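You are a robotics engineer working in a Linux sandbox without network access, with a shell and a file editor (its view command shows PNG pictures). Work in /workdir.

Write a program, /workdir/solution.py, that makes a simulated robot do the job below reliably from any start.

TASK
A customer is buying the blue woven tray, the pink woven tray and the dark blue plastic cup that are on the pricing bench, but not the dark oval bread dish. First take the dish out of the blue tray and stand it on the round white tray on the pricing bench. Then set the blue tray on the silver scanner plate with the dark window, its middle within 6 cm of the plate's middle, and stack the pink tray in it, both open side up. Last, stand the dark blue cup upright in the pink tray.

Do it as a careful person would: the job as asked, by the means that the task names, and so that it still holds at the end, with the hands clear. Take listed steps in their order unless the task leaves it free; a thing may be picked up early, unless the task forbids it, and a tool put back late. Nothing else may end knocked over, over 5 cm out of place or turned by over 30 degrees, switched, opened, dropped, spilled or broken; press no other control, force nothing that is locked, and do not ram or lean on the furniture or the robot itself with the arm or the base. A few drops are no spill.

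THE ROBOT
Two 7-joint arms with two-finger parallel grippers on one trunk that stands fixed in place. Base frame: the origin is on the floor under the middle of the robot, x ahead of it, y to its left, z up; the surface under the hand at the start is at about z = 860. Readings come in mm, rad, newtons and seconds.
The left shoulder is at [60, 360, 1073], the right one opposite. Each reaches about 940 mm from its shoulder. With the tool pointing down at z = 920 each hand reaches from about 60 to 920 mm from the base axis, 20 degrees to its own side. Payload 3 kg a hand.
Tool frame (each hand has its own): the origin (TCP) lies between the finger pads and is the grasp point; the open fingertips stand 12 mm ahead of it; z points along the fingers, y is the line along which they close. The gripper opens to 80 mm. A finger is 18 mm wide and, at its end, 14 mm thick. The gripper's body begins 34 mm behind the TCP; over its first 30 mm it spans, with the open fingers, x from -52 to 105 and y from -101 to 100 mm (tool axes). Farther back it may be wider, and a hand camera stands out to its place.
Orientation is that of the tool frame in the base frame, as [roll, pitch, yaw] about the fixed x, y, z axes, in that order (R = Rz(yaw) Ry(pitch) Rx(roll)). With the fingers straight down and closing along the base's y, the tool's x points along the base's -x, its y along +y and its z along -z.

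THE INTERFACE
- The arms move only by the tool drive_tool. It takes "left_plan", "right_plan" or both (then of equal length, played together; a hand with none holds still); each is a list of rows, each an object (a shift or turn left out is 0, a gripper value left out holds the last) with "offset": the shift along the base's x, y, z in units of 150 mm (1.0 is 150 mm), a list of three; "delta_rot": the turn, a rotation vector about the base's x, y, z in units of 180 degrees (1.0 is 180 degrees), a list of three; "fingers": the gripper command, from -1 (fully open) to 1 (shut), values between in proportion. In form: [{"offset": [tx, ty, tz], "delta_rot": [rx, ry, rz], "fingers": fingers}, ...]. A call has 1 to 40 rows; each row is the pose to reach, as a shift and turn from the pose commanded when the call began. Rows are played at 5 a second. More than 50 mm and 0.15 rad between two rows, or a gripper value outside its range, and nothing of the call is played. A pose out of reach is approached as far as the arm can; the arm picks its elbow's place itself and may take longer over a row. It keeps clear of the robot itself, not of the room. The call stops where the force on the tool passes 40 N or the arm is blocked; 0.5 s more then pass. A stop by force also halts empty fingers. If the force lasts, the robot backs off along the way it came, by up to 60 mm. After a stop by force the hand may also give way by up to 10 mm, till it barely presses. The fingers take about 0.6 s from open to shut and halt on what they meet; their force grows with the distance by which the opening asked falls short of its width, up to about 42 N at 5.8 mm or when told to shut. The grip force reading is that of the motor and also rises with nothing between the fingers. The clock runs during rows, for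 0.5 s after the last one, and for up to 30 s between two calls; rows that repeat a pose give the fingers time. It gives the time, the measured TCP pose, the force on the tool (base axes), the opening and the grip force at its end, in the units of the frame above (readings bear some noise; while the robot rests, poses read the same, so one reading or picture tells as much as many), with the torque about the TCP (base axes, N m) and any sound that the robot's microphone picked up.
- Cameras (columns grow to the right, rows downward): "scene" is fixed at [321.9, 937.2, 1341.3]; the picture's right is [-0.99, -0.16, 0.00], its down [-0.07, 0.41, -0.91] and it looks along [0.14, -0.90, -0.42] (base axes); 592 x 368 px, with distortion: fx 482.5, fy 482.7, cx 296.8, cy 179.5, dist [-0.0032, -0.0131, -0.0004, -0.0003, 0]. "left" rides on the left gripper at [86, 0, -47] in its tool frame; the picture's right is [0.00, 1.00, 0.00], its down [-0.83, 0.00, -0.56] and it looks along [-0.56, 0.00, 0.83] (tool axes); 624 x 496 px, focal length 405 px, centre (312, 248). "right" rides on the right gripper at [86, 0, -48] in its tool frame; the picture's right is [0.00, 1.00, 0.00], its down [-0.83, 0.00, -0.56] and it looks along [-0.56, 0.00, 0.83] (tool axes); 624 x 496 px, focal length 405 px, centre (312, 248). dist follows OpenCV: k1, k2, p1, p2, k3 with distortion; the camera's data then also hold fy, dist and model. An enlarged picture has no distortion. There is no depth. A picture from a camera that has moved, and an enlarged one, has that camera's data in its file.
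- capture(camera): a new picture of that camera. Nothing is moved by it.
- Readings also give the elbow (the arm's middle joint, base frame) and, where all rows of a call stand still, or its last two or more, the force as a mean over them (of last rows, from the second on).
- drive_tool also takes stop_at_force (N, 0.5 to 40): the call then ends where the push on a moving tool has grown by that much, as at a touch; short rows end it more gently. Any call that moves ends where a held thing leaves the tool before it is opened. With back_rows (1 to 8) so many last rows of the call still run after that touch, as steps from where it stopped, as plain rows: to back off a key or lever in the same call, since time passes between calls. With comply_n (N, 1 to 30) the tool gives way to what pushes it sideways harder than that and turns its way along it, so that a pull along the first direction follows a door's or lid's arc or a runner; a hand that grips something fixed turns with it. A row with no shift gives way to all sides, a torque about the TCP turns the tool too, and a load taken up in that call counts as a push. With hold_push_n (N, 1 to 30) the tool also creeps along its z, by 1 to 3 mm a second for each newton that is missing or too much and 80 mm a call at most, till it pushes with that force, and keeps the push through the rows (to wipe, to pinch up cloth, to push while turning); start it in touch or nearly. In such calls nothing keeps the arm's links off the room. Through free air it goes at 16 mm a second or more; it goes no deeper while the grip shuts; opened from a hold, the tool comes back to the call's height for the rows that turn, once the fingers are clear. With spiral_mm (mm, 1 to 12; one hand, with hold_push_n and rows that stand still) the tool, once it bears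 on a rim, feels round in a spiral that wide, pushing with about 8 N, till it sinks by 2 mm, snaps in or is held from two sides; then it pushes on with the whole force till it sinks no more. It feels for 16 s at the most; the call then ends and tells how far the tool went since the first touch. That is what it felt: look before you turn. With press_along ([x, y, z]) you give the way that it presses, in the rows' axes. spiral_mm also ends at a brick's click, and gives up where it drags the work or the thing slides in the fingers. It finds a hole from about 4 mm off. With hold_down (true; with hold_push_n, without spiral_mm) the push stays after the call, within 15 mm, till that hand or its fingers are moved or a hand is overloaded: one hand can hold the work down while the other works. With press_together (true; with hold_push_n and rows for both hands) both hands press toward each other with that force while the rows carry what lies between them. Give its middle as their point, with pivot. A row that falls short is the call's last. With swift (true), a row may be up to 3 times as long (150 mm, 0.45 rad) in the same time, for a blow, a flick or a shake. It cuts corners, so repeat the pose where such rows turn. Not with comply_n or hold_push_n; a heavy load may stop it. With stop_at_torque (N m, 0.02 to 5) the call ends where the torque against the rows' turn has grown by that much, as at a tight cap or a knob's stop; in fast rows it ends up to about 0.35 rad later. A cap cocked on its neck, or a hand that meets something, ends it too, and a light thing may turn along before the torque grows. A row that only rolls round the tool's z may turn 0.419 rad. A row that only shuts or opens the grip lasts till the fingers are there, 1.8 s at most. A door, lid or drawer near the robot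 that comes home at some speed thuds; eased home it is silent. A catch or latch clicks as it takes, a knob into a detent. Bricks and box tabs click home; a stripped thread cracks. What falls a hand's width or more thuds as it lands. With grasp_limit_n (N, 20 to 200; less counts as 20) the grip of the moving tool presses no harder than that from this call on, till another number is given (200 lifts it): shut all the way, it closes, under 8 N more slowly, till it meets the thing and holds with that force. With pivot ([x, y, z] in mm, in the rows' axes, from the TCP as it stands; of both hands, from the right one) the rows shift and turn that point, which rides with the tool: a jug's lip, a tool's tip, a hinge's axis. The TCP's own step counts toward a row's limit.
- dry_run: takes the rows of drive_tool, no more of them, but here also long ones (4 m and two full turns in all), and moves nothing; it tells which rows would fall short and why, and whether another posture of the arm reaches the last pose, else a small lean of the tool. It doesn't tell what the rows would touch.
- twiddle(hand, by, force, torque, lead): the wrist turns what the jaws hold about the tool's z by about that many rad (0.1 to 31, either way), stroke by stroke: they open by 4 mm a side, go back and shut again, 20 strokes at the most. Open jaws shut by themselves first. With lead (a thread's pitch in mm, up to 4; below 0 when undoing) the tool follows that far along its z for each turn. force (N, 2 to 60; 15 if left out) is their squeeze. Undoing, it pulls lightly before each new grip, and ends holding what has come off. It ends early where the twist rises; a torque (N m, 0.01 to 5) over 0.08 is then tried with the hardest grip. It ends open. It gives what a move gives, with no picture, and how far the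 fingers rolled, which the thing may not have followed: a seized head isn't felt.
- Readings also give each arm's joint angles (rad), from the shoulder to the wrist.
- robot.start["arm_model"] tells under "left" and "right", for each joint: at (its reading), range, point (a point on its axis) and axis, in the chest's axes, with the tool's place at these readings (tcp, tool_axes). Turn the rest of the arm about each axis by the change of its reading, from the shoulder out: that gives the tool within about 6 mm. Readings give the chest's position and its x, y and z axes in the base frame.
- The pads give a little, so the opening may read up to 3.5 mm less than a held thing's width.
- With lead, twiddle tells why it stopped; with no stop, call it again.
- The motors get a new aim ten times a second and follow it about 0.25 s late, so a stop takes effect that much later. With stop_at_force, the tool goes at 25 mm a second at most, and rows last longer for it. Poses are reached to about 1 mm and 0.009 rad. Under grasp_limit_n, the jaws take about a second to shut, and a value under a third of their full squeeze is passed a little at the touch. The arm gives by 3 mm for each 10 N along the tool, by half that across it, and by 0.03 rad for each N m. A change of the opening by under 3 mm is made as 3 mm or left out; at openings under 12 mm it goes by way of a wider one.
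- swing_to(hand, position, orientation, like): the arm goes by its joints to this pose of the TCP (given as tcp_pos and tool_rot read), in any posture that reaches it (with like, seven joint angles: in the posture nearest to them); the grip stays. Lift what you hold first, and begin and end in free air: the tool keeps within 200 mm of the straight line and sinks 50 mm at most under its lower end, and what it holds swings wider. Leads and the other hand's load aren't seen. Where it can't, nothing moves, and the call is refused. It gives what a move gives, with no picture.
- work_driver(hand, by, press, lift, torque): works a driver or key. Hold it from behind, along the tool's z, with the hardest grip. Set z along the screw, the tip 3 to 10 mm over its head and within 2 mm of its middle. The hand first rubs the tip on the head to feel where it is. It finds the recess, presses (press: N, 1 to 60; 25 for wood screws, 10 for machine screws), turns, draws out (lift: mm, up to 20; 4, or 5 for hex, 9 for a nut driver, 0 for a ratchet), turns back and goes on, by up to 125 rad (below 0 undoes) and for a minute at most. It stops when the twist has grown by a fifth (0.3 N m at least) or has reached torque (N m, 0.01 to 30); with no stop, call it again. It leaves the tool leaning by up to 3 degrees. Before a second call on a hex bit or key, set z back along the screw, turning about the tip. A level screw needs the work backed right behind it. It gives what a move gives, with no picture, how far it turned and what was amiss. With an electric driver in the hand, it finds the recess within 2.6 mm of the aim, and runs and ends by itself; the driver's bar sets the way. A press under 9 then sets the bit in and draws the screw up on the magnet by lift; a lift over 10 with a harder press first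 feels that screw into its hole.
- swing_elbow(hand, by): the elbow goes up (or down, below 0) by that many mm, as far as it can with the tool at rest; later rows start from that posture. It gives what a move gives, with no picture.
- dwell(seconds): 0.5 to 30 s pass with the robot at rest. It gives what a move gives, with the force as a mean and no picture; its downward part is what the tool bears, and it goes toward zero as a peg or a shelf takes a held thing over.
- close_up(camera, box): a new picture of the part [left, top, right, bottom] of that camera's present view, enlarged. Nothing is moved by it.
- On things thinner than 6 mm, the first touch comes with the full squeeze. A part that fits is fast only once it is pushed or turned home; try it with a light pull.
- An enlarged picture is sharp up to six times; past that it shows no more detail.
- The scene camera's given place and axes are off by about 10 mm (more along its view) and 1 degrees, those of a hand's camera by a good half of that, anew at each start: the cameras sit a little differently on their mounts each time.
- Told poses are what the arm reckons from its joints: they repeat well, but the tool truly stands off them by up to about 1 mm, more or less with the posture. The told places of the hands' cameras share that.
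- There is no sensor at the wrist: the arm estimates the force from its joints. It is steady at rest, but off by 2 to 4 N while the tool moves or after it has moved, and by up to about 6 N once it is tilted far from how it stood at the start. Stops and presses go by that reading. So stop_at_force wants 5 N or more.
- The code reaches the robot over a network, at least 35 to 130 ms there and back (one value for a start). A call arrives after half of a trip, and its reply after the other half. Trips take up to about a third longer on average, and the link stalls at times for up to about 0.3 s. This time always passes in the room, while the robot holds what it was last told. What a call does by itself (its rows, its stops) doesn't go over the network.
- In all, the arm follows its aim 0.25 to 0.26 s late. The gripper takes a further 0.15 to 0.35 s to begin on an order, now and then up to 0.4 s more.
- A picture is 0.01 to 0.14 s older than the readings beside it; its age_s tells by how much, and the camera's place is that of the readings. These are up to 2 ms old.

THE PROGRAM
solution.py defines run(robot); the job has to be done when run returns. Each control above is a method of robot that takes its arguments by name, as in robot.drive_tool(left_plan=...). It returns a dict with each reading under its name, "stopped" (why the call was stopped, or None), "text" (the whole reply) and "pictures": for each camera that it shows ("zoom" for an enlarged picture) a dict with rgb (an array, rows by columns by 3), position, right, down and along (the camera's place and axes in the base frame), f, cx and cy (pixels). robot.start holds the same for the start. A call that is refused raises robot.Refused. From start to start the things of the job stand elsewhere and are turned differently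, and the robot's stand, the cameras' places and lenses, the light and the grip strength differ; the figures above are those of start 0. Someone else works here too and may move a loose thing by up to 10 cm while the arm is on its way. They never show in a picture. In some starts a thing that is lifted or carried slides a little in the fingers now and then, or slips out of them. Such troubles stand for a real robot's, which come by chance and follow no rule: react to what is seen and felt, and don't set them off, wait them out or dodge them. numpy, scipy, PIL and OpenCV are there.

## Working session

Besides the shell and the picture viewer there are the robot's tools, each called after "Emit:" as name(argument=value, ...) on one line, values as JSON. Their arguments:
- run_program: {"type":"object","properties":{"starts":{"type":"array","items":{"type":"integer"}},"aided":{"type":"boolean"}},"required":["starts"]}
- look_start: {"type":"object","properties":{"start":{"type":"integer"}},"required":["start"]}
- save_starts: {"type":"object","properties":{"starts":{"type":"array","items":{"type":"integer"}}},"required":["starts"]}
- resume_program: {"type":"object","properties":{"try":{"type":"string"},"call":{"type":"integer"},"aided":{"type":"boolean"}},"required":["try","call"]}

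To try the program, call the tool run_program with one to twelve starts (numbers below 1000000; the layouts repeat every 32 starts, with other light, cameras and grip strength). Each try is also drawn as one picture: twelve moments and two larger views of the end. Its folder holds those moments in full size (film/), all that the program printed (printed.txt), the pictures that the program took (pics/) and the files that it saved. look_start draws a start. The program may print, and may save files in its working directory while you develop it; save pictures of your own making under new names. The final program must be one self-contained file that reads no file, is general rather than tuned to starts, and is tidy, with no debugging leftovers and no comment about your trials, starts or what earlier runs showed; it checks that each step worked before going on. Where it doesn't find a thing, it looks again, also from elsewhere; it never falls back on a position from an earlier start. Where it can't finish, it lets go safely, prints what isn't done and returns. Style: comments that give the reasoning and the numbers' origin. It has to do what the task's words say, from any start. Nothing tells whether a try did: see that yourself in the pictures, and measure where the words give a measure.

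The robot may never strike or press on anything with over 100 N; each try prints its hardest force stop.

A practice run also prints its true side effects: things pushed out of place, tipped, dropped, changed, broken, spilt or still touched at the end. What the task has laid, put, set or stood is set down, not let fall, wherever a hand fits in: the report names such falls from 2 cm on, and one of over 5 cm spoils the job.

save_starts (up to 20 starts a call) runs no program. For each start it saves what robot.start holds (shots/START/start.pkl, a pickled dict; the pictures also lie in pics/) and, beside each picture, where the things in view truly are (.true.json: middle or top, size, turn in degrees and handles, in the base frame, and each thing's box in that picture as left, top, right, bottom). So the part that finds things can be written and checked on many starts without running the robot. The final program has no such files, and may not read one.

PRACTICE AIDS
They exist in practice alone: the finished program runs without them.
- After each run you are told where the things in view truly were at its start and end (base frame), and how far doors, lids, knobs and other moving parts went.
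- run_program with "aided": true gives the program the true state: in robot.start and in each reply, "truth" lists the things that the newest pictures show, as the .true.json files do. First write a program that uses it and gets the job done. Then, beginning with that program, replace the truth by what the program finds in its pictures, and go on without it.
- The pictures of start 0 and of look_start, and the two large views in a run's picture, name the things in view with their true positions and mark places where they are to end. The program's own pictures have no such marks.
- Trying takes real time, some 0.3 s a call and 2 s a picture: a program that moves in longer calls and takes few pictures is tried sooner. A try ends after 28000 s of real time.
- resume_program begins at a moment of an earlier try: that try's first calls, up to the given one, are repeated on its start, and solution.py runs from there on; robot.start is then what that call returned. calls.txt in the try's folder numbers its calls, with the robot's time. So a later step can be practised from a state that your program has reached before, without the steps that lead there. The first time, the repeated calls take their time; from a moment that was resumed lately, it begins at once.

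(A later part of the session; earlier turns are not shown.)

View /workdir/view/p326.png

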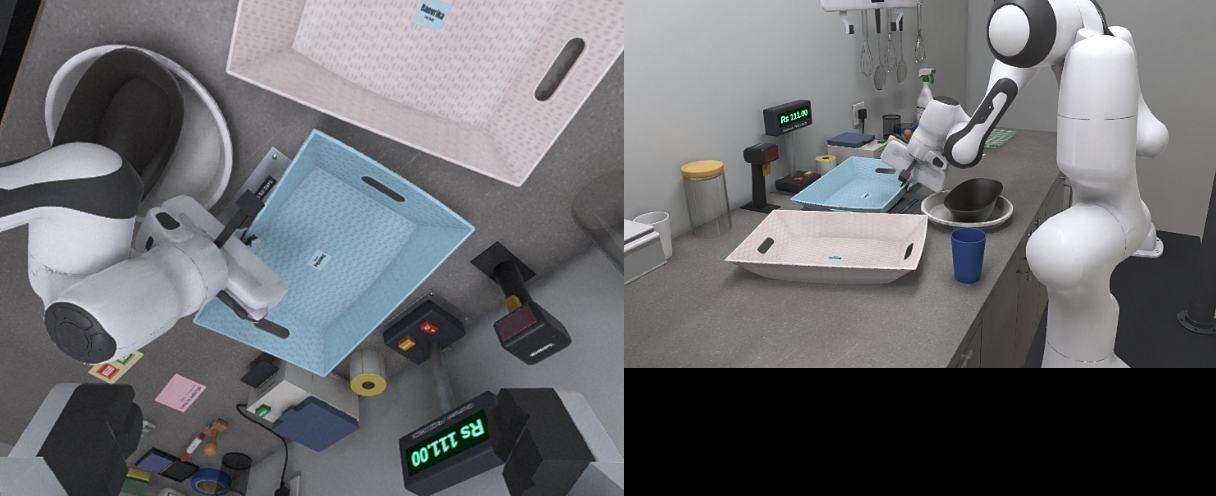

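```bash
cd /workdir; ls; ls dev; md5sum solution.py dev/final_v2.py; ls runs | tail -30
```

```text
__pycache__
dev
pics
runs
shots
solution.py
start0
summ.py
view
bak1
bak2
base0.py
build.sh
devlog.py
drop.py
e1.py
e2.py
e3.py
e4.py
e5.py
ed1.py
ed2.py
ed3.py
final_v1.py
final_v2.py
grips.py
hang.py
last_dev_solution.py
mont.py
off.py
ov.py
p1_geom.py
p2_vision.py
p3_arms.py
p4_plan.py
p5_job.py
pics.py
resume.py
scan.py
sub.py
t1.py
t10.py
t11.py
t12.py
t13.py
t14.py
t15.py
t16.py
t17.py
t18.py
t19.py
t2.py
t20.py
t21.py
t22.py
t23.py
t24.py
t25.py
t26.py
t27.py
t28.py
t29.py
t3.py
t30.py
t31.py
t4.py
t5.py
t6.py
t7.py
t8.py
t9.py
vis0.py
zoom.py
beaa56617e55142960f19d14e54688b2  solution.py
beaa56617e55142960f19d14e54688b2  dev/final_v2.py
042_start16
042_start23
042_start305
042_start310
042_start312
042_start314
042_start318
042_start6
043_start303
043_start310
043_start311
043_start316
043_start322
043_start6
044_start6
045_start6
046_start324
046_start325
046_start326
046_start327
046_start328
046_start329
046_start330
046_start331
046_start332
046_start333
046_start334
046_start335
047_start326
048_start326
```

```bash
cd /workdir; cat dev/p4*.py | head -420
```

```text
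# ---------------------------------------------------------------- planning

# The counter's built-in fittings, as boxes in the plate's frame, measured on pictures.
FITTINGS = np.array([
    [(243, -1000, 0), (400, 1000, 300)],    # jar, spare cups and bottle along the back wall
    [(220, -220, 0), (400, 135, 70)],       # keys and label roll
    [(220, 135, 0), (400, 215, 200)],       # hand scanner
    [(250, -140, 0), (400, 40, 450)],       # display
    [(85, -357, 0), (320, -223, 110)],      # label printer
    [(140, -1000, 0), (400, -380, 90)],     # stamp and pens
    [(-460, -1000, 0), (400, -680, 40)],    # cloth
    [(-154, 835, 0), (400, 1000, 900)],     # shelves
], float)
FRONT_EDGE = -455.0     # of the bench, in the plate's frame

BACK_OFF = 70.0         # from a pinch back along the fingers to where they are clear of the rim
AIR = 1120.0            # a TCP this high passes over everything loose, however the hand is turned
TIGHT, ROOMY = 6.0, 22.0    # least gap allowed (vision is good to 2 mm), and the gap that is plenty
HEADROOM = 15.0         # under a carried thing: enough to pass, little to fall if it slips
SPARE = 12.0            # of the reach is left unplanned, for the corrections after later looks
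PRESS = 2.0             # aiming this much too low makes sure of the landing and costs under 10 N
NEAR = 40.0             # a thing this near its goal is set down without another look
LIP = 7.0               # a wall that slides down this far in the pinch brings its lip between the pads
NEST = 5.0              # one tray rests this much higher in the other

# Only things whose own step is still to come may be put aside for a step.
MAY_MAKE_WAY = {"dish": ["cup", "pink", "blue"], "blue": ["cup", "pink"], "pink": ["cup"], "cup": []}


@dataclass
class Grip:
    """How the fingers take a thing."""
    opening: float      # on the way in and out
    holding: float      # what the fingers shut to
    force: float        # N at most
    draw: float         # the thing is first drawn back along the fingers,
    lift: float         # then lifted straight up, and only then turned or carried
    brush: float = 0.0  # the fingers may come this much closer to things than the rest of the hand

    def __post_init__(self):
        self.skin = hand_skin(self.opening, self.holding, margin=-self.brush)


# On a wall, with 20 mm of play to each side and the full squeeze.
PINCH = Grip(opening=44, holding=0, force=200, draw=0, lift=30)
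# On the walls of two nested trays, which are too heavy for a pinch to lift level.
DRAG = replace(PINCH, lift=0)
# Round a fallen cup, which may lie against a wall: lightly, as it is thin, then out from under any
# rim, and high enough to swing it upright.
CLASP = Grip(opening=80, holding=70, force=20, draw=40, lift=70, brush=4)


class Room:
    """The fittings and the given things as obstacles: a point cloud and a map of heights."""
    CELL, HALF = 5.0, 220

    def __init__(self, plate, poses, keep_free=()):
        self.to_plate = np.linalg.inv(plate)
        self.heights = np.zeros((2 * self.HALF, 2 * self.HALF), np.float32)
        bodies = [[place(plate, box_corners(*box))] for box in FITTINGS]
        clouds = [np.zeros((1, 3)), *keep_free]
        for name, pose in poses.items():
            # Hands and things come from above, so the space under a flared rim counts as filled.
            shape = SHAPES[name]
            clouds += [place(pose, shape.skin)] + [place(pose, shape.rim) - drop * UP for drop in range(0, 60, 6)]
            bodies.append([place(pose, shape.corners), place(pose, shape.foot + shape.floor * UP)])
        self.tree = cKDTree(np.vstack(clouds))
        # From the lowest body up, draw its top and then, for a vessel, its floor.
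        for part in itertools.chain(*sorted(bodies, key=lambda parts: parts[0][:, 2].max())):
            cv2.fillConvexPoly(self.heights, cv2.convexHull(self.cells(part)), part[:, 2].max() - BENCH)
        self.heights = cv2.dilate(self.heights, cv2.getStructuringElement(cv2.MORPH_ELLIPSE, (7, 7)))

    def cells(self, points):
        cells = np.rint(place(self.to_plate, points)[:, :2] / self.CELL) + self.HALF
        return np.clip(cells, 0, 2 * self.HALF - 1).astype(np.int32)

    def gap(self, points):
        """The least distance from the points to an obstacle, as far as it is under ROOMY."""
        local = place(self.to_plate, points)[:, None]
        outside = np.maximum(np.maximum(FITTINGS[:, 0] - local, local - FITTINGS[:, 1]), 0)
        return min(self.tree.query(points, distance_upper_bound=ROOMY)[0].min(),
                   np.sqrt((outside ** 2).sum(2).min()), ROOMY)

    def hand_gap(self, grip, tool):
        points = place(tool, grip.skin)
        return min(self.gap(points), points[:, 2].min() - BENCH)

    def approach_gap(self, grip, tool):
        """The hand's least gap at a grip and on its way in."""
        gap = self.hand_gap(grip, tool)
        return gap if gap < TIGHT else min(gap, self.hand_gap(grip, backed_off(tool)))

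    def height_at(self, points):
        """For each point, the height of the tallest thing within 15 mm of it."""
        column, row = self.cells(points).T
        return self.heights[row, column]

    def rise(self, points):
        """How far the points must be raised to be over all that."""
        return (BENCH + self.height_at(points) - points[:, 2]).max()


def crowding(gap):
    """Cost of a gap: nothing when roomy, 2 when tight, and forbidden below that."""
    return 2 * ((ROOMY - gap) / (ROOMY - TIGHT)) ** 2 if gap >= TIGHT else np.inf


def strain(hand, tool):
    """Cost of a pose near the wrist's limit, so close that the elbow swings out, so far that the
    arm is nearly straight, or on the other arm's side."""
    twist, reach = abs(wrist_twist(hand, tool)), stretch(hand, tool)
    excess = ((twist - 140) / 40, (twist - 158) / 4, (330 - reach) / 30, (reach - 760) / 40,
              -SIDE[hand] * tool[1, 3] / 300)
    return np.maximum(excess, 0).sum()


def upright(tool, degrees):
    """The tool rolled about the rim towards the vertical, which lifts the gripper's low corner."""
    return tool @ make_pose(rotation=turn("x", degrees * np.sign(tool[2, 1])))


def rolls(shape):
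    """(cost, degrees) by which the hand may stand more upright than the wall at pick or release."""
    return [(degrees / 10, degrees) for degrees in (0, 5, 10, 14, 18, 22, 26) if degrees <= shape.wall]


def pinches(shape, pose):
    """Each way to pinch a thing with the pads flat on its wall, as a list of variants: (cost, tool
    pose in the thing's frame once it is held, tool pose for the pick).

    Long things are taken at mid-side, where their weight has the least leverage."""
    bearings = (90, -90) if shape.period else range(0, 360, 20)
    offsets = (0, 30, -30) if shape.radius > 200 else (0,)
    lean = np.radians(shape.wall)
    for bearing, offset, side in itertools.product(bearings, offsets, (1, -1)):
        out, along = direction(bearing), direction(bearing + 90)
        x, z = side * along, -(out * np.sin(lean) + UP * np.cos(lean))
        position = out * shape.pinch[0] + UP * shape.pinch[1] + offset * along
        held = make_pose(position, np.c_[x, np.cross(z, x), z])
        yield [(abs(offset) / 30 + cost, held, upright(pose @ held, roll)) for cost, roll in rolls(shape)]


def clasps(shape, pose, leans):
    """The same for the cup on its side, taken round its body near the end that the hand leans to.

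    The more the hand leans towards the mouth now, the less it leans once the cup stands. With the
    TCP 8 mm over the cup's axis, the gripper's body clears that end. Rolled round the axis, the
    hand gets a finger between the cup and a wall; at 28 degrees the other one is 5 mm off the floor."""
    for lean, side in itertools.product(leans, (1, -1)):
        z = -turn("y", -lean)[:, 0]
        over = make_pose((shape.height - 13 if lean > 0 else 25) * UP - 8 * z,
                         np.c_[np.cross(side * direction(90), z), side * direction(90), z])
        yield [((45 - lean + abs(roll)) / 20, held, pose @ held) for roll in (0, 15, -15, 28, -28)
               for held in [level_pose(0, 0, 0, heading(pose[2, :3]) + roll) @ over]]


def backed_off(tool, distance=BACK_OFF):
    return shifted(tool, -distance * tool[:3, 2])


def in_air(hand, tool):
    """Straight above, or drawn towards the shoulder where that would stretch the arm."""
    raised = shifted(tool, max(AIR - tool[2, 3], 0) * UP)
    return shifted(raised, max(stretch(hand, raised) - 770, 0) * direction(heading(SHOULDER[hand] - tool[:3, 3])))


def sag_of(name, held):
    """By how much a pinched wall has turned between the pads."""
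    return max(np.degrees(np.arcsin(abs(held[2, 1]))) - SHAPES[name].wall, 0)


def on_lip(name, opening):
    """Whether the pads are on a tray's or the dish's lip: 5 mm thick, where the wall has 2 or 3."""
    return name != "cup" and opening > 4


def hangs(name, held):
    """Whether a tray or the dish hangs from its lip. Flat between the pads, a wall sags by under 5 degrees."""
    return name != "cup" and (held[2, 3] >= SHAPES[name].pinch[1] + LIP or sag_of(name, held) > 10)


def drooping(name, held):
    """Where a thing's skin may yet get to in the pinch.

    Once it hangs, the lip parts the pads and the thing sags by its leverage, a tray by 30 degrees.
    Till then there is room for the slide and 40 % of that: a higher way would mean a harder fall."""
    shape = SHAPES[name]
    full = 30 * shape.pinch[0] / SHAPES["blue"].pinch[0]
    slide, sag = (0, full - sag_of(name, held)) if hangs(name, held) else (shape.height - shape.pinch[1], 0.4 * full)
    step = np.r_[0, 0, -slide, np.radians(sag) * unit(np.cross(held[:3, 3], UP))]
    return place(nudged(np.eye(4), step, held[:3, 3]), shape.skin)


@dataclass
class Target:
    """Where a thing is to go: (cost, pose) for each acceptable pose, and the vessel that is in."""
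    goals: list
    vessel: str = None
    aside: bool = False     # only out of the way for now


def release_pose(name, target, goal, held, roll):
    """The tool's pose when it lets go. The sag in the grip ends as the thing lands.

    A finger does not fit between nested walls, so a tray is let go with its far side resting in
    the other (6 degrees of roll) and the outer fingertip 4 mm over that one's rim (27 mm up)."""
    sag = sag_of(name, held)
    if name == "pink" and target.vessel:
        return shifted(upright(goal @ held, sag + max(roll, 6)), 27 * UP)
    return shifted(upright(goal @ held, sag + roll), -PRESS * UP)


@dataclass
class Plan:
    """One move of one thing."""
    cost: float
    name: str
    hand: str
    grip: Grip
    held: np.ndarray    # the tool in the thing's frame while it is carried
    pick: np.ndarray    # the tool when it takes hold
    goal: np.ndarray = None   # the thing when it has been set down
    put: np.ndarray = None    # the tool when it lets go

    @property
    def arrival(self):
        """The thing as it comes down on its goal. One that hangs stays aslant, for to level it the
        hand would have to lean further than the wrist allows; it levels itself as it lands."""
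        sag = sag_of(self.name, self.held) * hangs(self.name, self.held)
        return upright(self.goal @ self.held, sag) @ np.linalg.inv(self.held)


class Planner:
    """Chooses hand, grip, goal and route for bringing one thing to a target.

    Costs have no unit: 1 is a mild drawback, such as a gap of 11 mm or a wrist 10 degrees off the wall."""

    def __init__(self, plate, poses, name, target, keep_free=()):
        self.name, self.shape, self.pose, self.target = name, SHAPES[name], poses[name], target
        others = {other: pose for other, pose in poses.items() if other != name}
        self.room = Room(plate, others)
        self.loaded = name != "cup" and any(self.shape.bears(self.pose, place(pose, SHAPES[other].skin))
                                            for other, pose in others.items())
        others.pop(target.vessel, None)
        # The finger that lets go of a tray or the dish is meant to come close to the vessel's rim.
        self.beside = self.room if name == "cup" else Room(plate, others)
        reserved = Room(plate, others, keep_free)
        least = TIGHT if target.vessel == "blue" else 0   # where one tray stands, the other fits too
        # A goal close beside something taller than the vessels would mean a high carry.
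        goals = [(cost + crowding(max(reserved.gap(skin), least)) + max(reserved.rise(skin) - 70, 0) / 50, goal)
                 for cost, goal in target.goals for skin in [place(goal, self.shape.skin)]]
        self.goals = sorted((item for item in goals if item[0] < np.inf), key=lambda item: item[0])

    def plans(self):
        """All plans that are clear and in reach, the best first; none while it bears another thing."""
        if self.loaded:
            return []
        ways = [(PINCH, variants) for variants in pinches(self.shape, self.pose)]
        if self.name == "cup" and is_lying(self.pose):
            leans = range(45, -46 if any(is_lying(goal) for _, goal in self.goals) else 0, -10)
            ways += [(CLASP, variants) for variants in clasps(self.shape, self.pose, leans)]
        plans = []
        for hand, (grip, variants) in itertools.product(HANDS, ways):
            picks = [Plan(cost + strain(hand, pick) + crowding(self.room.approach_gap(grip, pick)),
                          self.name, hand, grip, held, pick) for cost, held, pick in variants
                     if within_reach(hand, pick, SPARE) and within_reach(hand, backed_off(pick), SPARE)]
            if picks:
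                plans.append(self.with_ending(min(picks, key=lambda plan: plan.cost), SPARE))
        return sorted(filter(None, plans), key=lambda plan: plan.cost)

    def with_ending(self, plan, spare):
        """The plan with the best goal and release for its grip, or None."""
        best, bound = None, np.inf
        for (cost, goal), (more, roll) in itertools.product(self.goals, rolls(self.shape)):
            cost += plan.cost + more
            if cost >= bound:
                continue
            put = release_pose(self.name, self.target, goal, plan.held, roll)
            if within_reach(plan.hand, put, spare) and within_reach(plan.hand, shifted(put, 80 * UP), spare):
                cost += strain(plan.hand, put) + abs(turn_needed(plan.hand, plan.pick, put)) / 300
                cost += crowding(self.beside.hand_gap(plan.grip, put)) if cost < bound else 0
                if cost < bound:
                    best, bound = replace(plan, cost=cost, goal=goal, put=put), cost
        return best

    def route(self, plan, start):
        """Tool poses that carry the thing as low as it can go from `start` to over its goal.

        The turn is tried early, throughout and late, and the way straight and bowed. On a long
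        way there has to be room for the thing to droop."""
        hand, held, arrival = plan.hand, plan.held, plan.arrival
        cloud = np.vstack([place(held, hand_skin(plan.grip.holding)), self.shape.skin]
                          + [drooping(self.name, held)] * int(apart(start, arrival) > NEAR))
        # The tall fittings' boxes are roomy: a part that is in one already need not rise over it.
        cloud = cloud[self.room.height_at(place(start, cloud)) < 190]
        stance = make_pose(rotation=arrival[:3, :3])
        yaw = heading((start @ held)[:3, 0]) - heading((stance @ held)[:3, 0])
        swing = turn_needed(hand, level_pose(*start[:3, 3], yaw) @ stance @ held, arrival @ held)
        way = arrival[:3, 3] - start[:3, 3]
        length = np.linalg.norm(way[:2])
        shares = np.linspace(0, 1, int((length + abs(np.radians(swing)) * self.shape.radius) / 20) + 2)
        best, bound = None, np.inf
        for (begin, end), bow in itertools.product(((0, 1), (0, 0.6), (0.4, 1)), (0, 0.15, -0.15, 0.3, -0.3)):
            spots = start[:3, 3] + np.outer(shares, way) + bow * np.outer(np.sin(np.pi * shares), np.cross(UP, way))
            yaws = yaw + swing * np.clip((shares - begin) / (end - begin), 0, 1)
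            poses = [level_pose(x, y, BENCH, angle) @ stance for (x, y, _), angle in zip(spots, yaws)]
            lifts = maximum_filter1d([self.room.rise(place(pose, cloud)) for pose in poses], 3) + HEADROOM
            lifts = np.minimum(np.maximum.accumulate(lifts), np.maximum.accumulate(lifts[::-1])[::-1])
            tools = [shifted(pose, lift * UP) @ held for pose, lift in zip(poses, lifts)]
            cost = lifts.max() + lifts.mean() + 100 * abs(bow) + 10 * (end - begin < 1)
            if cost < bound and lifts.max() < 220 and all(within_reach(hand, tool) for tool in tools):
                best, bound = tools, cost
        return best


def floor_pose(name, pose):
    """The level frame on a vessel's floor."""
    return level_pose(*pose[:2, 3], pose[2, 3] + SHAPES[name].floor, yaw_of(pose))


def target_for(name, plate, poses):
    """Where the task wants a thing."""
    if name == "dish":
        # Crosswise, and up to 22 mm off the middle away from the plate: the trays need the room.
        floor = floor_pose("round", poses["round"])
        away = np.clip((360 - apart(floor, plate)) / 3, 0, 22) * -plate[:3, 0]
        return Target([(abs(off) / 10, level_pose(*(floor[:3, 3] + away), yaw_of(plate) + yaw + off))
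                       for yaw in (90, -90) for off in (0, 15, -15, 30, -30)], "round")
    if name == "blue":
        # Of the 60 mm that the task allows, 45 may be used to keep clear of the neighbours.
        grid = [(x, y) for x in range(-45, 46, 15) for y in range(-45, 46, 15) if np.hypot(x, y) <= 45]
        return Target([((x * x + y * y) / 45 ** 2 + abs(off) / 20, plate @ level_pose(x, y, 0, yaw + off))
                       for x, y in grid for yaw in (90, -90) for off in (0, 7, -7, 15, -15)])
    if name == "pink":
        return Target([(0, poses["blue"] @ level_pose(0, 0, NEST, yaw)) for yaw in (0, 180)], "blue")
    # The cup's foot (radius 28) stays 15 mm inside the tray's floor (138 by 94 from the middle).
    floor = floor_pose("pink", poses["pink"])
    return Target([(np.hypot(x, y) / 100, floor @ level_pose(x, y, 0, yaw))
                   for x in (0, 45, -45, 90, -90) for y in (0, 25, -25, 50, -50)
                   for yaw in range(0, 360, 30)], "pink")


def remoteness(shape, pose, wish):
    """Cost of a pose that differs from a wished-for one."""
    turned = abs(wrap(yaw_of(pose) - yaw_of(wish), shape.period)) if shape.period else 0
    return apart(pose, wish) / 150 + turned / 50


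def parking_for(name, plate, pose, wish, limit=np.inf):
    """Places on the bare bench round a thing's pose, the more like a wished-for pose the better."""
    shape = SHAPES[name]
    turns = (0, 20, -20, 50, -50, 80, -80) if shape.period else range(0, 360, 60)
    shifts = range(-200, 201, 40)
    goals = [level_pose(pose[0, 3] + x, pose[1, 3] + y, BENCH, yaw_of(pose) + off)
             for x, y, off in itertools.product(shifts, shifts, turns)]
    return Target([(cost, goal) for goal in goals if (cost := remoteness(shape, goal, wish)) < limit
                   and place(np.linalg.inv(plate) @ goal, shape.foot)[:, 0].min() > FRONT_EDGE + 40], aside=True)


def relaying_for(plate, pose):
    """Places for the fallen cup to lie, a hand's width clear of the trays and near the robot.

    When it lies crosswise there, a hand that leans to either end is in reach."""
    grid = itertools.product((-180, -240), (360, 420, -360, -420), (90, -90), (0, 30, -30))
    spots = [(abs(off) / 30, plate @ level_pose(x, y, BENCH - PLATE_TOP, yaw + off) @ ON_ITS_SIDE)
             for x, y, yaw, off in grid]
    return Target([(cost + apart(spot, pose) / 300, spot @ level_pose(0, 0, 0, roll))
                   for cost, spot in spots for roll in range(0, 360, 30)], aside=True)


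def direct_choices(name, plate, poses):
    """(cost, planner, plan) for each way to do a step, or first to put aside a thing that crowds it."""
    target = target_for(name, plate, poses)
    planner = Planner(plate, poses, name, target)
    options = [(plan.cost, planner, plan) for plan in planner.plans()]
    for blocker in (other for other in MAY_MAKE_WAY[name] if other in poses):
        rest = {other: pose for other, pose in poses.items() if other != blocker}
        for free in Planner(plate, rest, name, target).plans()[:1]:
            cost = free.cost + 2.5   # an extra move is worth a little more than one tight gap
            if all(cost < option[0] for option in options):
                needed = [place(tool, free.grip.skin) for tool in (free.pick, backed_off(free.pick), free.put)]
                needed.append(place(free.goal, SHAPES[name].skin))
                parking = parking_for(blocker, plate, poses[blocker], poses[blocker])
                aside = Planner(plate, poses, blocker, parking, needed)
                options += [(cost + plan.cost / 100, aside, plan) for plan in aside.plans()]
    return options


def halfway_choices(name, plate, poses):
    """The same for taking a thing part of the way, where no one grip reaches from pick to goal."""
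    pose, goals = poses[name], Planner(plate, poses, name, target_for(name, plate, poses)).goals
    if name == "cup" and is_lying(pose):
        target = relaying_for(plate, pose)
    elif goals:
        wish = goals[0][1]
        # A move has to gain at least 40 mm or 12 degrees, unless it sets the thing upright.
        closer = np.inf if is_lying(pose) else remoteness(SHAPES[name], pose, wish) - 0.25
        target = parking_for(name, plate, pose, wish, closer)
    else:
        return []
    planner = Planner(plate, poses, name, target)
    return [(plan.cost, planner, plan) for plan in planner.plans()]


def drag_choices(name, plate, poses):
    """The same for sliding the stacked trays back, with little turning, if they have been pushed
    off the plate's middle. No finger fits between them to take the pink one out first."""
    goals = [(cost, goal) for cost, goal in target_for(name, plate, poses).goals
             if abs(wrap(yaw_of(goal) - yaw_of(poses[name]))) < 30]
    planner = Planner(plate, {other: pose for other, pose in poses.items() if other != "pink"}, name, Target(goals))
    return [(plan.cost, planner, replace(plan, grip=DRAG)) for plan in planner.plans()]


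def onward_choices(plate, poses, plan, target):
    """(cost, target, plan, route) for each way to go on with a held thing.

    A grip on the lip does not last. A thing that hangs from it is rather set down at a clear place
    nearby and taken afresh, if that saves over 100 mm of way, which is 5 poses of a route."""
```

```bash
cd /workdir; cat dev/p3*.py; sed -n 420,520p dev/p4*.py
```

```text
# ---------------------------------------------------------------- the arms

HANDS = ("left", "right")
OTHER = {"left": "right", "right": "left"}
SIDE = {"left": 1, "right": -1}
SHOULDER = {hand: np.array([60.0, 360.0 * SIDE[hand], 1073.0]) for hand in HANDS}
WRIST = (0, 0, -207.0)   # the wrist's middle in the tool frame, from the arm model
CAMERA = make_pose((86, 0, -47.5), turn("y", -34.1) @ turn("z", 90))   # as described: right, down, along

# Steps per row (mm, rad): the drive allows 50 and 0.15; a thing held by its rim is swung gently.
BRISK, GENTLE, SLOW, CREEP = (46.0, 0.135), (26.0, 0.075), (12.0, 0.05), (3.0, 0.02)


def box_corners(low, high):
    return np.array(list(itertools.product(*zip(low, high))), float)


def box_skin(low, high, spacing=8.0):
    axes = [np.linspace(a, b, int(np.ceil((b - a) / spacing)) + 1) for a, b in zip(low, high)]
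    points = np.stack(np.meshgrid(*axes), -1).reshape(-1, 3)
    return points[((points == low) | (points == high)).any(1)]


# Boxes in the tool frame: the gripper's body as described, its camera, and the wrist behind both.
HAND_BOXES = (((-52, -101, -104), (34, 101, -34)), ((34, -24, -104), (105, 24, -34)),
              ((-75, -75, -280), (75, 75, -104)))
HAND_SKIN = np.vstack([box_skin(*box, spacing) for box, spacing in zip(HAND_BOXES, (8, 8, 15))])


def fingers(opening, margin=0.0):
    """Corners of both fingers in the tool frame; they thicken from 14 mm towards the body."""
    inner = opening / 2 - margin
    corners = [(x * (9 + margin), y, z) for x in (-1, 1)
               for z, thick in ((12 + margin, 14), (-34, 28)) for y in (inner, inner + thick + 2 * margin)]
    return [np.array(corners) * (1, side, 1) for side in (-1, 1)]


def hand_skin(*openings, margin=0.0):
    """Points on the hand in the tool frame, with the fingers at each of these openings."""
    shares = np.linspace(0, 1, 8)[:, None, None]
    shanks = [tip + shares * (root - tip) for opening in openings for corners in fingers(opening, margin)
              for tip, root in [(corners[corners[:, 2] > 0], corners[corners[:, 2] < 0])]]
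    return np.vstack([HAND_SKIN] + [shank.reshape(-1, 3) for shank in shanks])


def wrist_twist(hand, pose):
    """Roughly how far the last joint is from the middle of its range, which ends at 164 degrees.

    In the middle, the camera is turned 45 degrees from facing the shoulder."""
    arm = heading(place(pose, WRIST) - SHOULDER[hand])
    return wrap(heading(-pose[:3, 0]) - arm + 45 * SIDE[hand])


def turn_needed(hand, a, b):
    """The turn about the vertical from tool pose a to b, the way round that the wrist allows."""
    arm = [heading(place(pose, WRIST) - SHOULDER[hand]) for pose in (a, b)]
    return wrist_twist(hand, b) - wrist_twist(hand, a) + wrap(arm[1] - arm[0])


def stretch(hand, pose):
    return np.linalg.norm(place(pose, WRIST) - SHOULDER[hand])


def within_reach(hand, pose, spare=0.0):
    """A quick test; the dry run has the last word. The arm is folded at 270 mm, straight at 805."""
    return 270 + spare < stretch(hand, pose) < 798 - spare and abs(wrist_twist(hand, pose)) < 172 - spare / 2


def densify(hand, start, keys, pace):
    """Poses from a first one through all key poses, no farther apart than the pace."""
    poses = []
    for a, b in zip([start] + keys, keys):
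        swing = turn_needed(hand, a, b)
        unswung = make_pose(b[:3, 3], turn("z", -swing) @ b[:3, :3])
        rest = rotation_between(a, unswung)
        angle = np.hypot(np.radians(swing) + rest[2], np.linalg.norm(rest[:2]))
        count = int(max(np.linalg.norm(b[:3, 3] - a[:3, 3]) / pace[0], angle / pace[1])) + 1
        for share in np.arange(1, count + 1) / count:
            pose = blend(a, unswung, share)
            poses.append(make_pose(pose[:3, 3], turn("z", share * swing) @ pose[:3, :3]))
    return poses


def plan_rows(start, poses):
    """Rows for drive_tool. A rotation vector is continued past half a turn instead of flipping."""
    rows, last = [], np.zeros(3)
    for pose in poses:
        vector = rotation_between(start, pose)
        if np.linalg.norm(vector - last) > np.pi:
            vector = vector - 2 * np.pi * unit(vector + 1e-9)
        last = vector
        rows.append({"offset": ((pose[:3, 3] - start[:3, 3]) / 150).tolist(),
                     "delta_rot": (vector / np.pi).tolist()})
    return rows


def looking_at(eye, target, facing):
    """The tool pose whose camera looks from the eye at the target, the fingers towards `facing`."""
    along = unit(np.asarray(target, float) - eye)
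    down = unit(np.cross(along, direction(facing + 90)))
    return make_pose(eye, np.c_[np.cross(down, along), down, along]) @ np.linalg.inv(CAMERA)


class Arms:
    """Absolute moves, grips and calibrated pictures on top of the robot's calls."""

    def __init__(self, robot):
        self.robot = robot
        self.reading = robot.start
        self.aim = {hand: self.measured(hand) for hand in HANDS}
        self.mount = {hand: np.zeros(6) for hand in HANDS}
        self.shut = {hand: False for hand in HANDS}

    def measured(self, hand):
        rotation = Rotation.from_euler("xyz", self.reading[hand + "_tool_rot"]).as_matrix()
        return make_pose(self.reading[hand + "_tcp_pos"], rotation)

    def opening(self, hand):
        return self.reading[hand + "_opening"]

    def holds(self, hand):
        """Shut on nothing the fingers read 0; on the thinnest wall, a tray's, about 2 mm."""
        return self.shut[hand] and self.opening(hand) > 0.7

    def play(self, paths, opening=None, **options):
        """Play a list of poses for each hand given. True if nothing stopped or held back an arm."""
        length = max(map(len, paths.values()))
        paths = {hand: poses + poses[-1:] * (length - len(poses)) for hand, poses in paths.items()}
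        calls = -(-length // 40)
        for part in np.array_split(np.arange(length), calls):
            plans = {hand + "_plan": plan_rows(self.aim[hand], [poses[i] for i in part])
                     for hand, poses in paths.items()}
            if opening is not None:
                for row in itertools.chain(*plans.values()):
                    row["fingers"] = 1 - opening / 40
                self.shut.update(dict.fromkeys(paths, opening == 0))
            self.reading = self.robot.drive_tool(**plans, **options)
            if "left the tool" in self.reading["text"]:   # the fingers may not have closed up yet
                self.shut.update(dict.fromkeys(paths, False))
            # Rows count from the commanded pose. A load bends the arm off it, but only a call
            # that is cut short resets it to the measured one.
            if self.reading["stopped"] or "out of reach" in self.reading["text"]:
                self.aim.update({hand: self.measured(hand) for hand in paths})
                return False
            self.aim.update({hand: poses[part[-1]] for hand, poses in paths.items()})
        return True

    def is_wound_up(self, hand):
        """The shoulder's first and third joints can drift against each other till one is at its end."""
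        return np.abs(self.reading[hand + "_joint angles"][0:3:2]).max() > 1.0

    def raise_elbow(self, hand):
        """Close to its shoulder the arm leans back and swings its elbow out. Reaching forward from
        there would lead the elbow round the shoulder, and wind the arm up."""
        _, lean, swing = self.reading[hand + "_joint angles"][:3]
        if lean < 0 and abs(swing) > 0.6:
            self.reading = self.robot.swing_elbow(hand=hand, by=200)

    def reset_posture(self, hand):
        """Swing an arm that is in free air back to the posture that the job began with."""
        start = self.robot.start
        try:
            self.reading = self.robot.swing_to(hand=hand, position=start[hand + "_tcp_pos"],
                                               orientation=start[hand + "_tool_rot"],
                                               like=start[hand + "_joint angles"])
        except self.robot.Refused as refusal:
            print(f"The {hand} arm stays as it is: {refusal}")
        self.aim[hand] = self.measured(hand)

    def move(self, hand, keys, pace=BRISK, **options):
        return self.move_both({hand: keys}, pace, **options)

    def move_both(self, keys, pace=BRISK, **options):
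        """Go through key poses; the last is held for one row, so that a picture is not blurred."""
        paths = {hand: densify(hand, self.aim[hand], poses + poses[-1:], pace)
                 for hand, poses in keys.items()}
        return self.play(paths, **options)

    def set_fingers(self, hand, opening, **options):
        return self.play({hand: [self.aim[hand]] * 3}, opening, **options)

    def can_follow(self, hand, other_pose, keys):
        """Dry-run a path of up to 30 key poses, with the other hand at a given pose."""
        other = OTHER[hand]
        poses = densify(hand, self.aim[hand], keys, (400, 0.8))[:40]
        aside = densify(other, self.aim[other], [other_pose], (400, 0.8))
        aside += aside[-1:] * (len(poses) - len(aside))
        try:
            reply = self.robot.dry_run(**{hand + "_plan": plan_rows(self.aim[hand], poses),
                                          other + "_plan": plan_rows(self.aim[other], aside)})
        except self.robot.Refused:
            return False
        return "fall short" not in reply["text"]

    def look(self, hand):
        """A picture from a hand's camera, with the fingers and the other arm masked."""
        view = View(self.robot.capture(camera=hand)["pictures"][hand], self.mount[hand])
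        for side in HANDS:
            for corners in fingers(self.opening(side), margin=4):
                view.cover(view.covered, place(self.measured(side), corners))
        other = self.measured(OTHER[hand])
        for box in HAND_BOXES:
            view.cover(view.covered, place(other, box_corners(*box)))
        joints = (place(other, WRIST), self.reading[OTHER[hand] + "_elbow"])
        link = box_corners((-70,) * 3, (70,) * 3)
        view.cover(view.covered, np.vstack([link + joint for joint in joints]))
        return view
    nearby and taken afresh, if that saves over 100 mm of way, which is 5 poses of a route."""
    name, targets, ways = plan.name, [target], []
    if hangs(name, plan.held):
        level = upright(plan.pick, -sag_of(name, plan.held)) @ np.linalg.inv(plan.held)
        targets.append(parking_for(name, plate, level, level))
    for detour, option in zip((0, 5), targets):
        planner = Planner(plate, poses, name, option)
        ending = planner.with_ending(plan, SPARE / 2) or planner.with_ending(plan, 0)
        route = ending and planner.route(ending, poses[name])
        if route:
            ways.append((len(route) + detour, option, ending, route))
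    return ways
```

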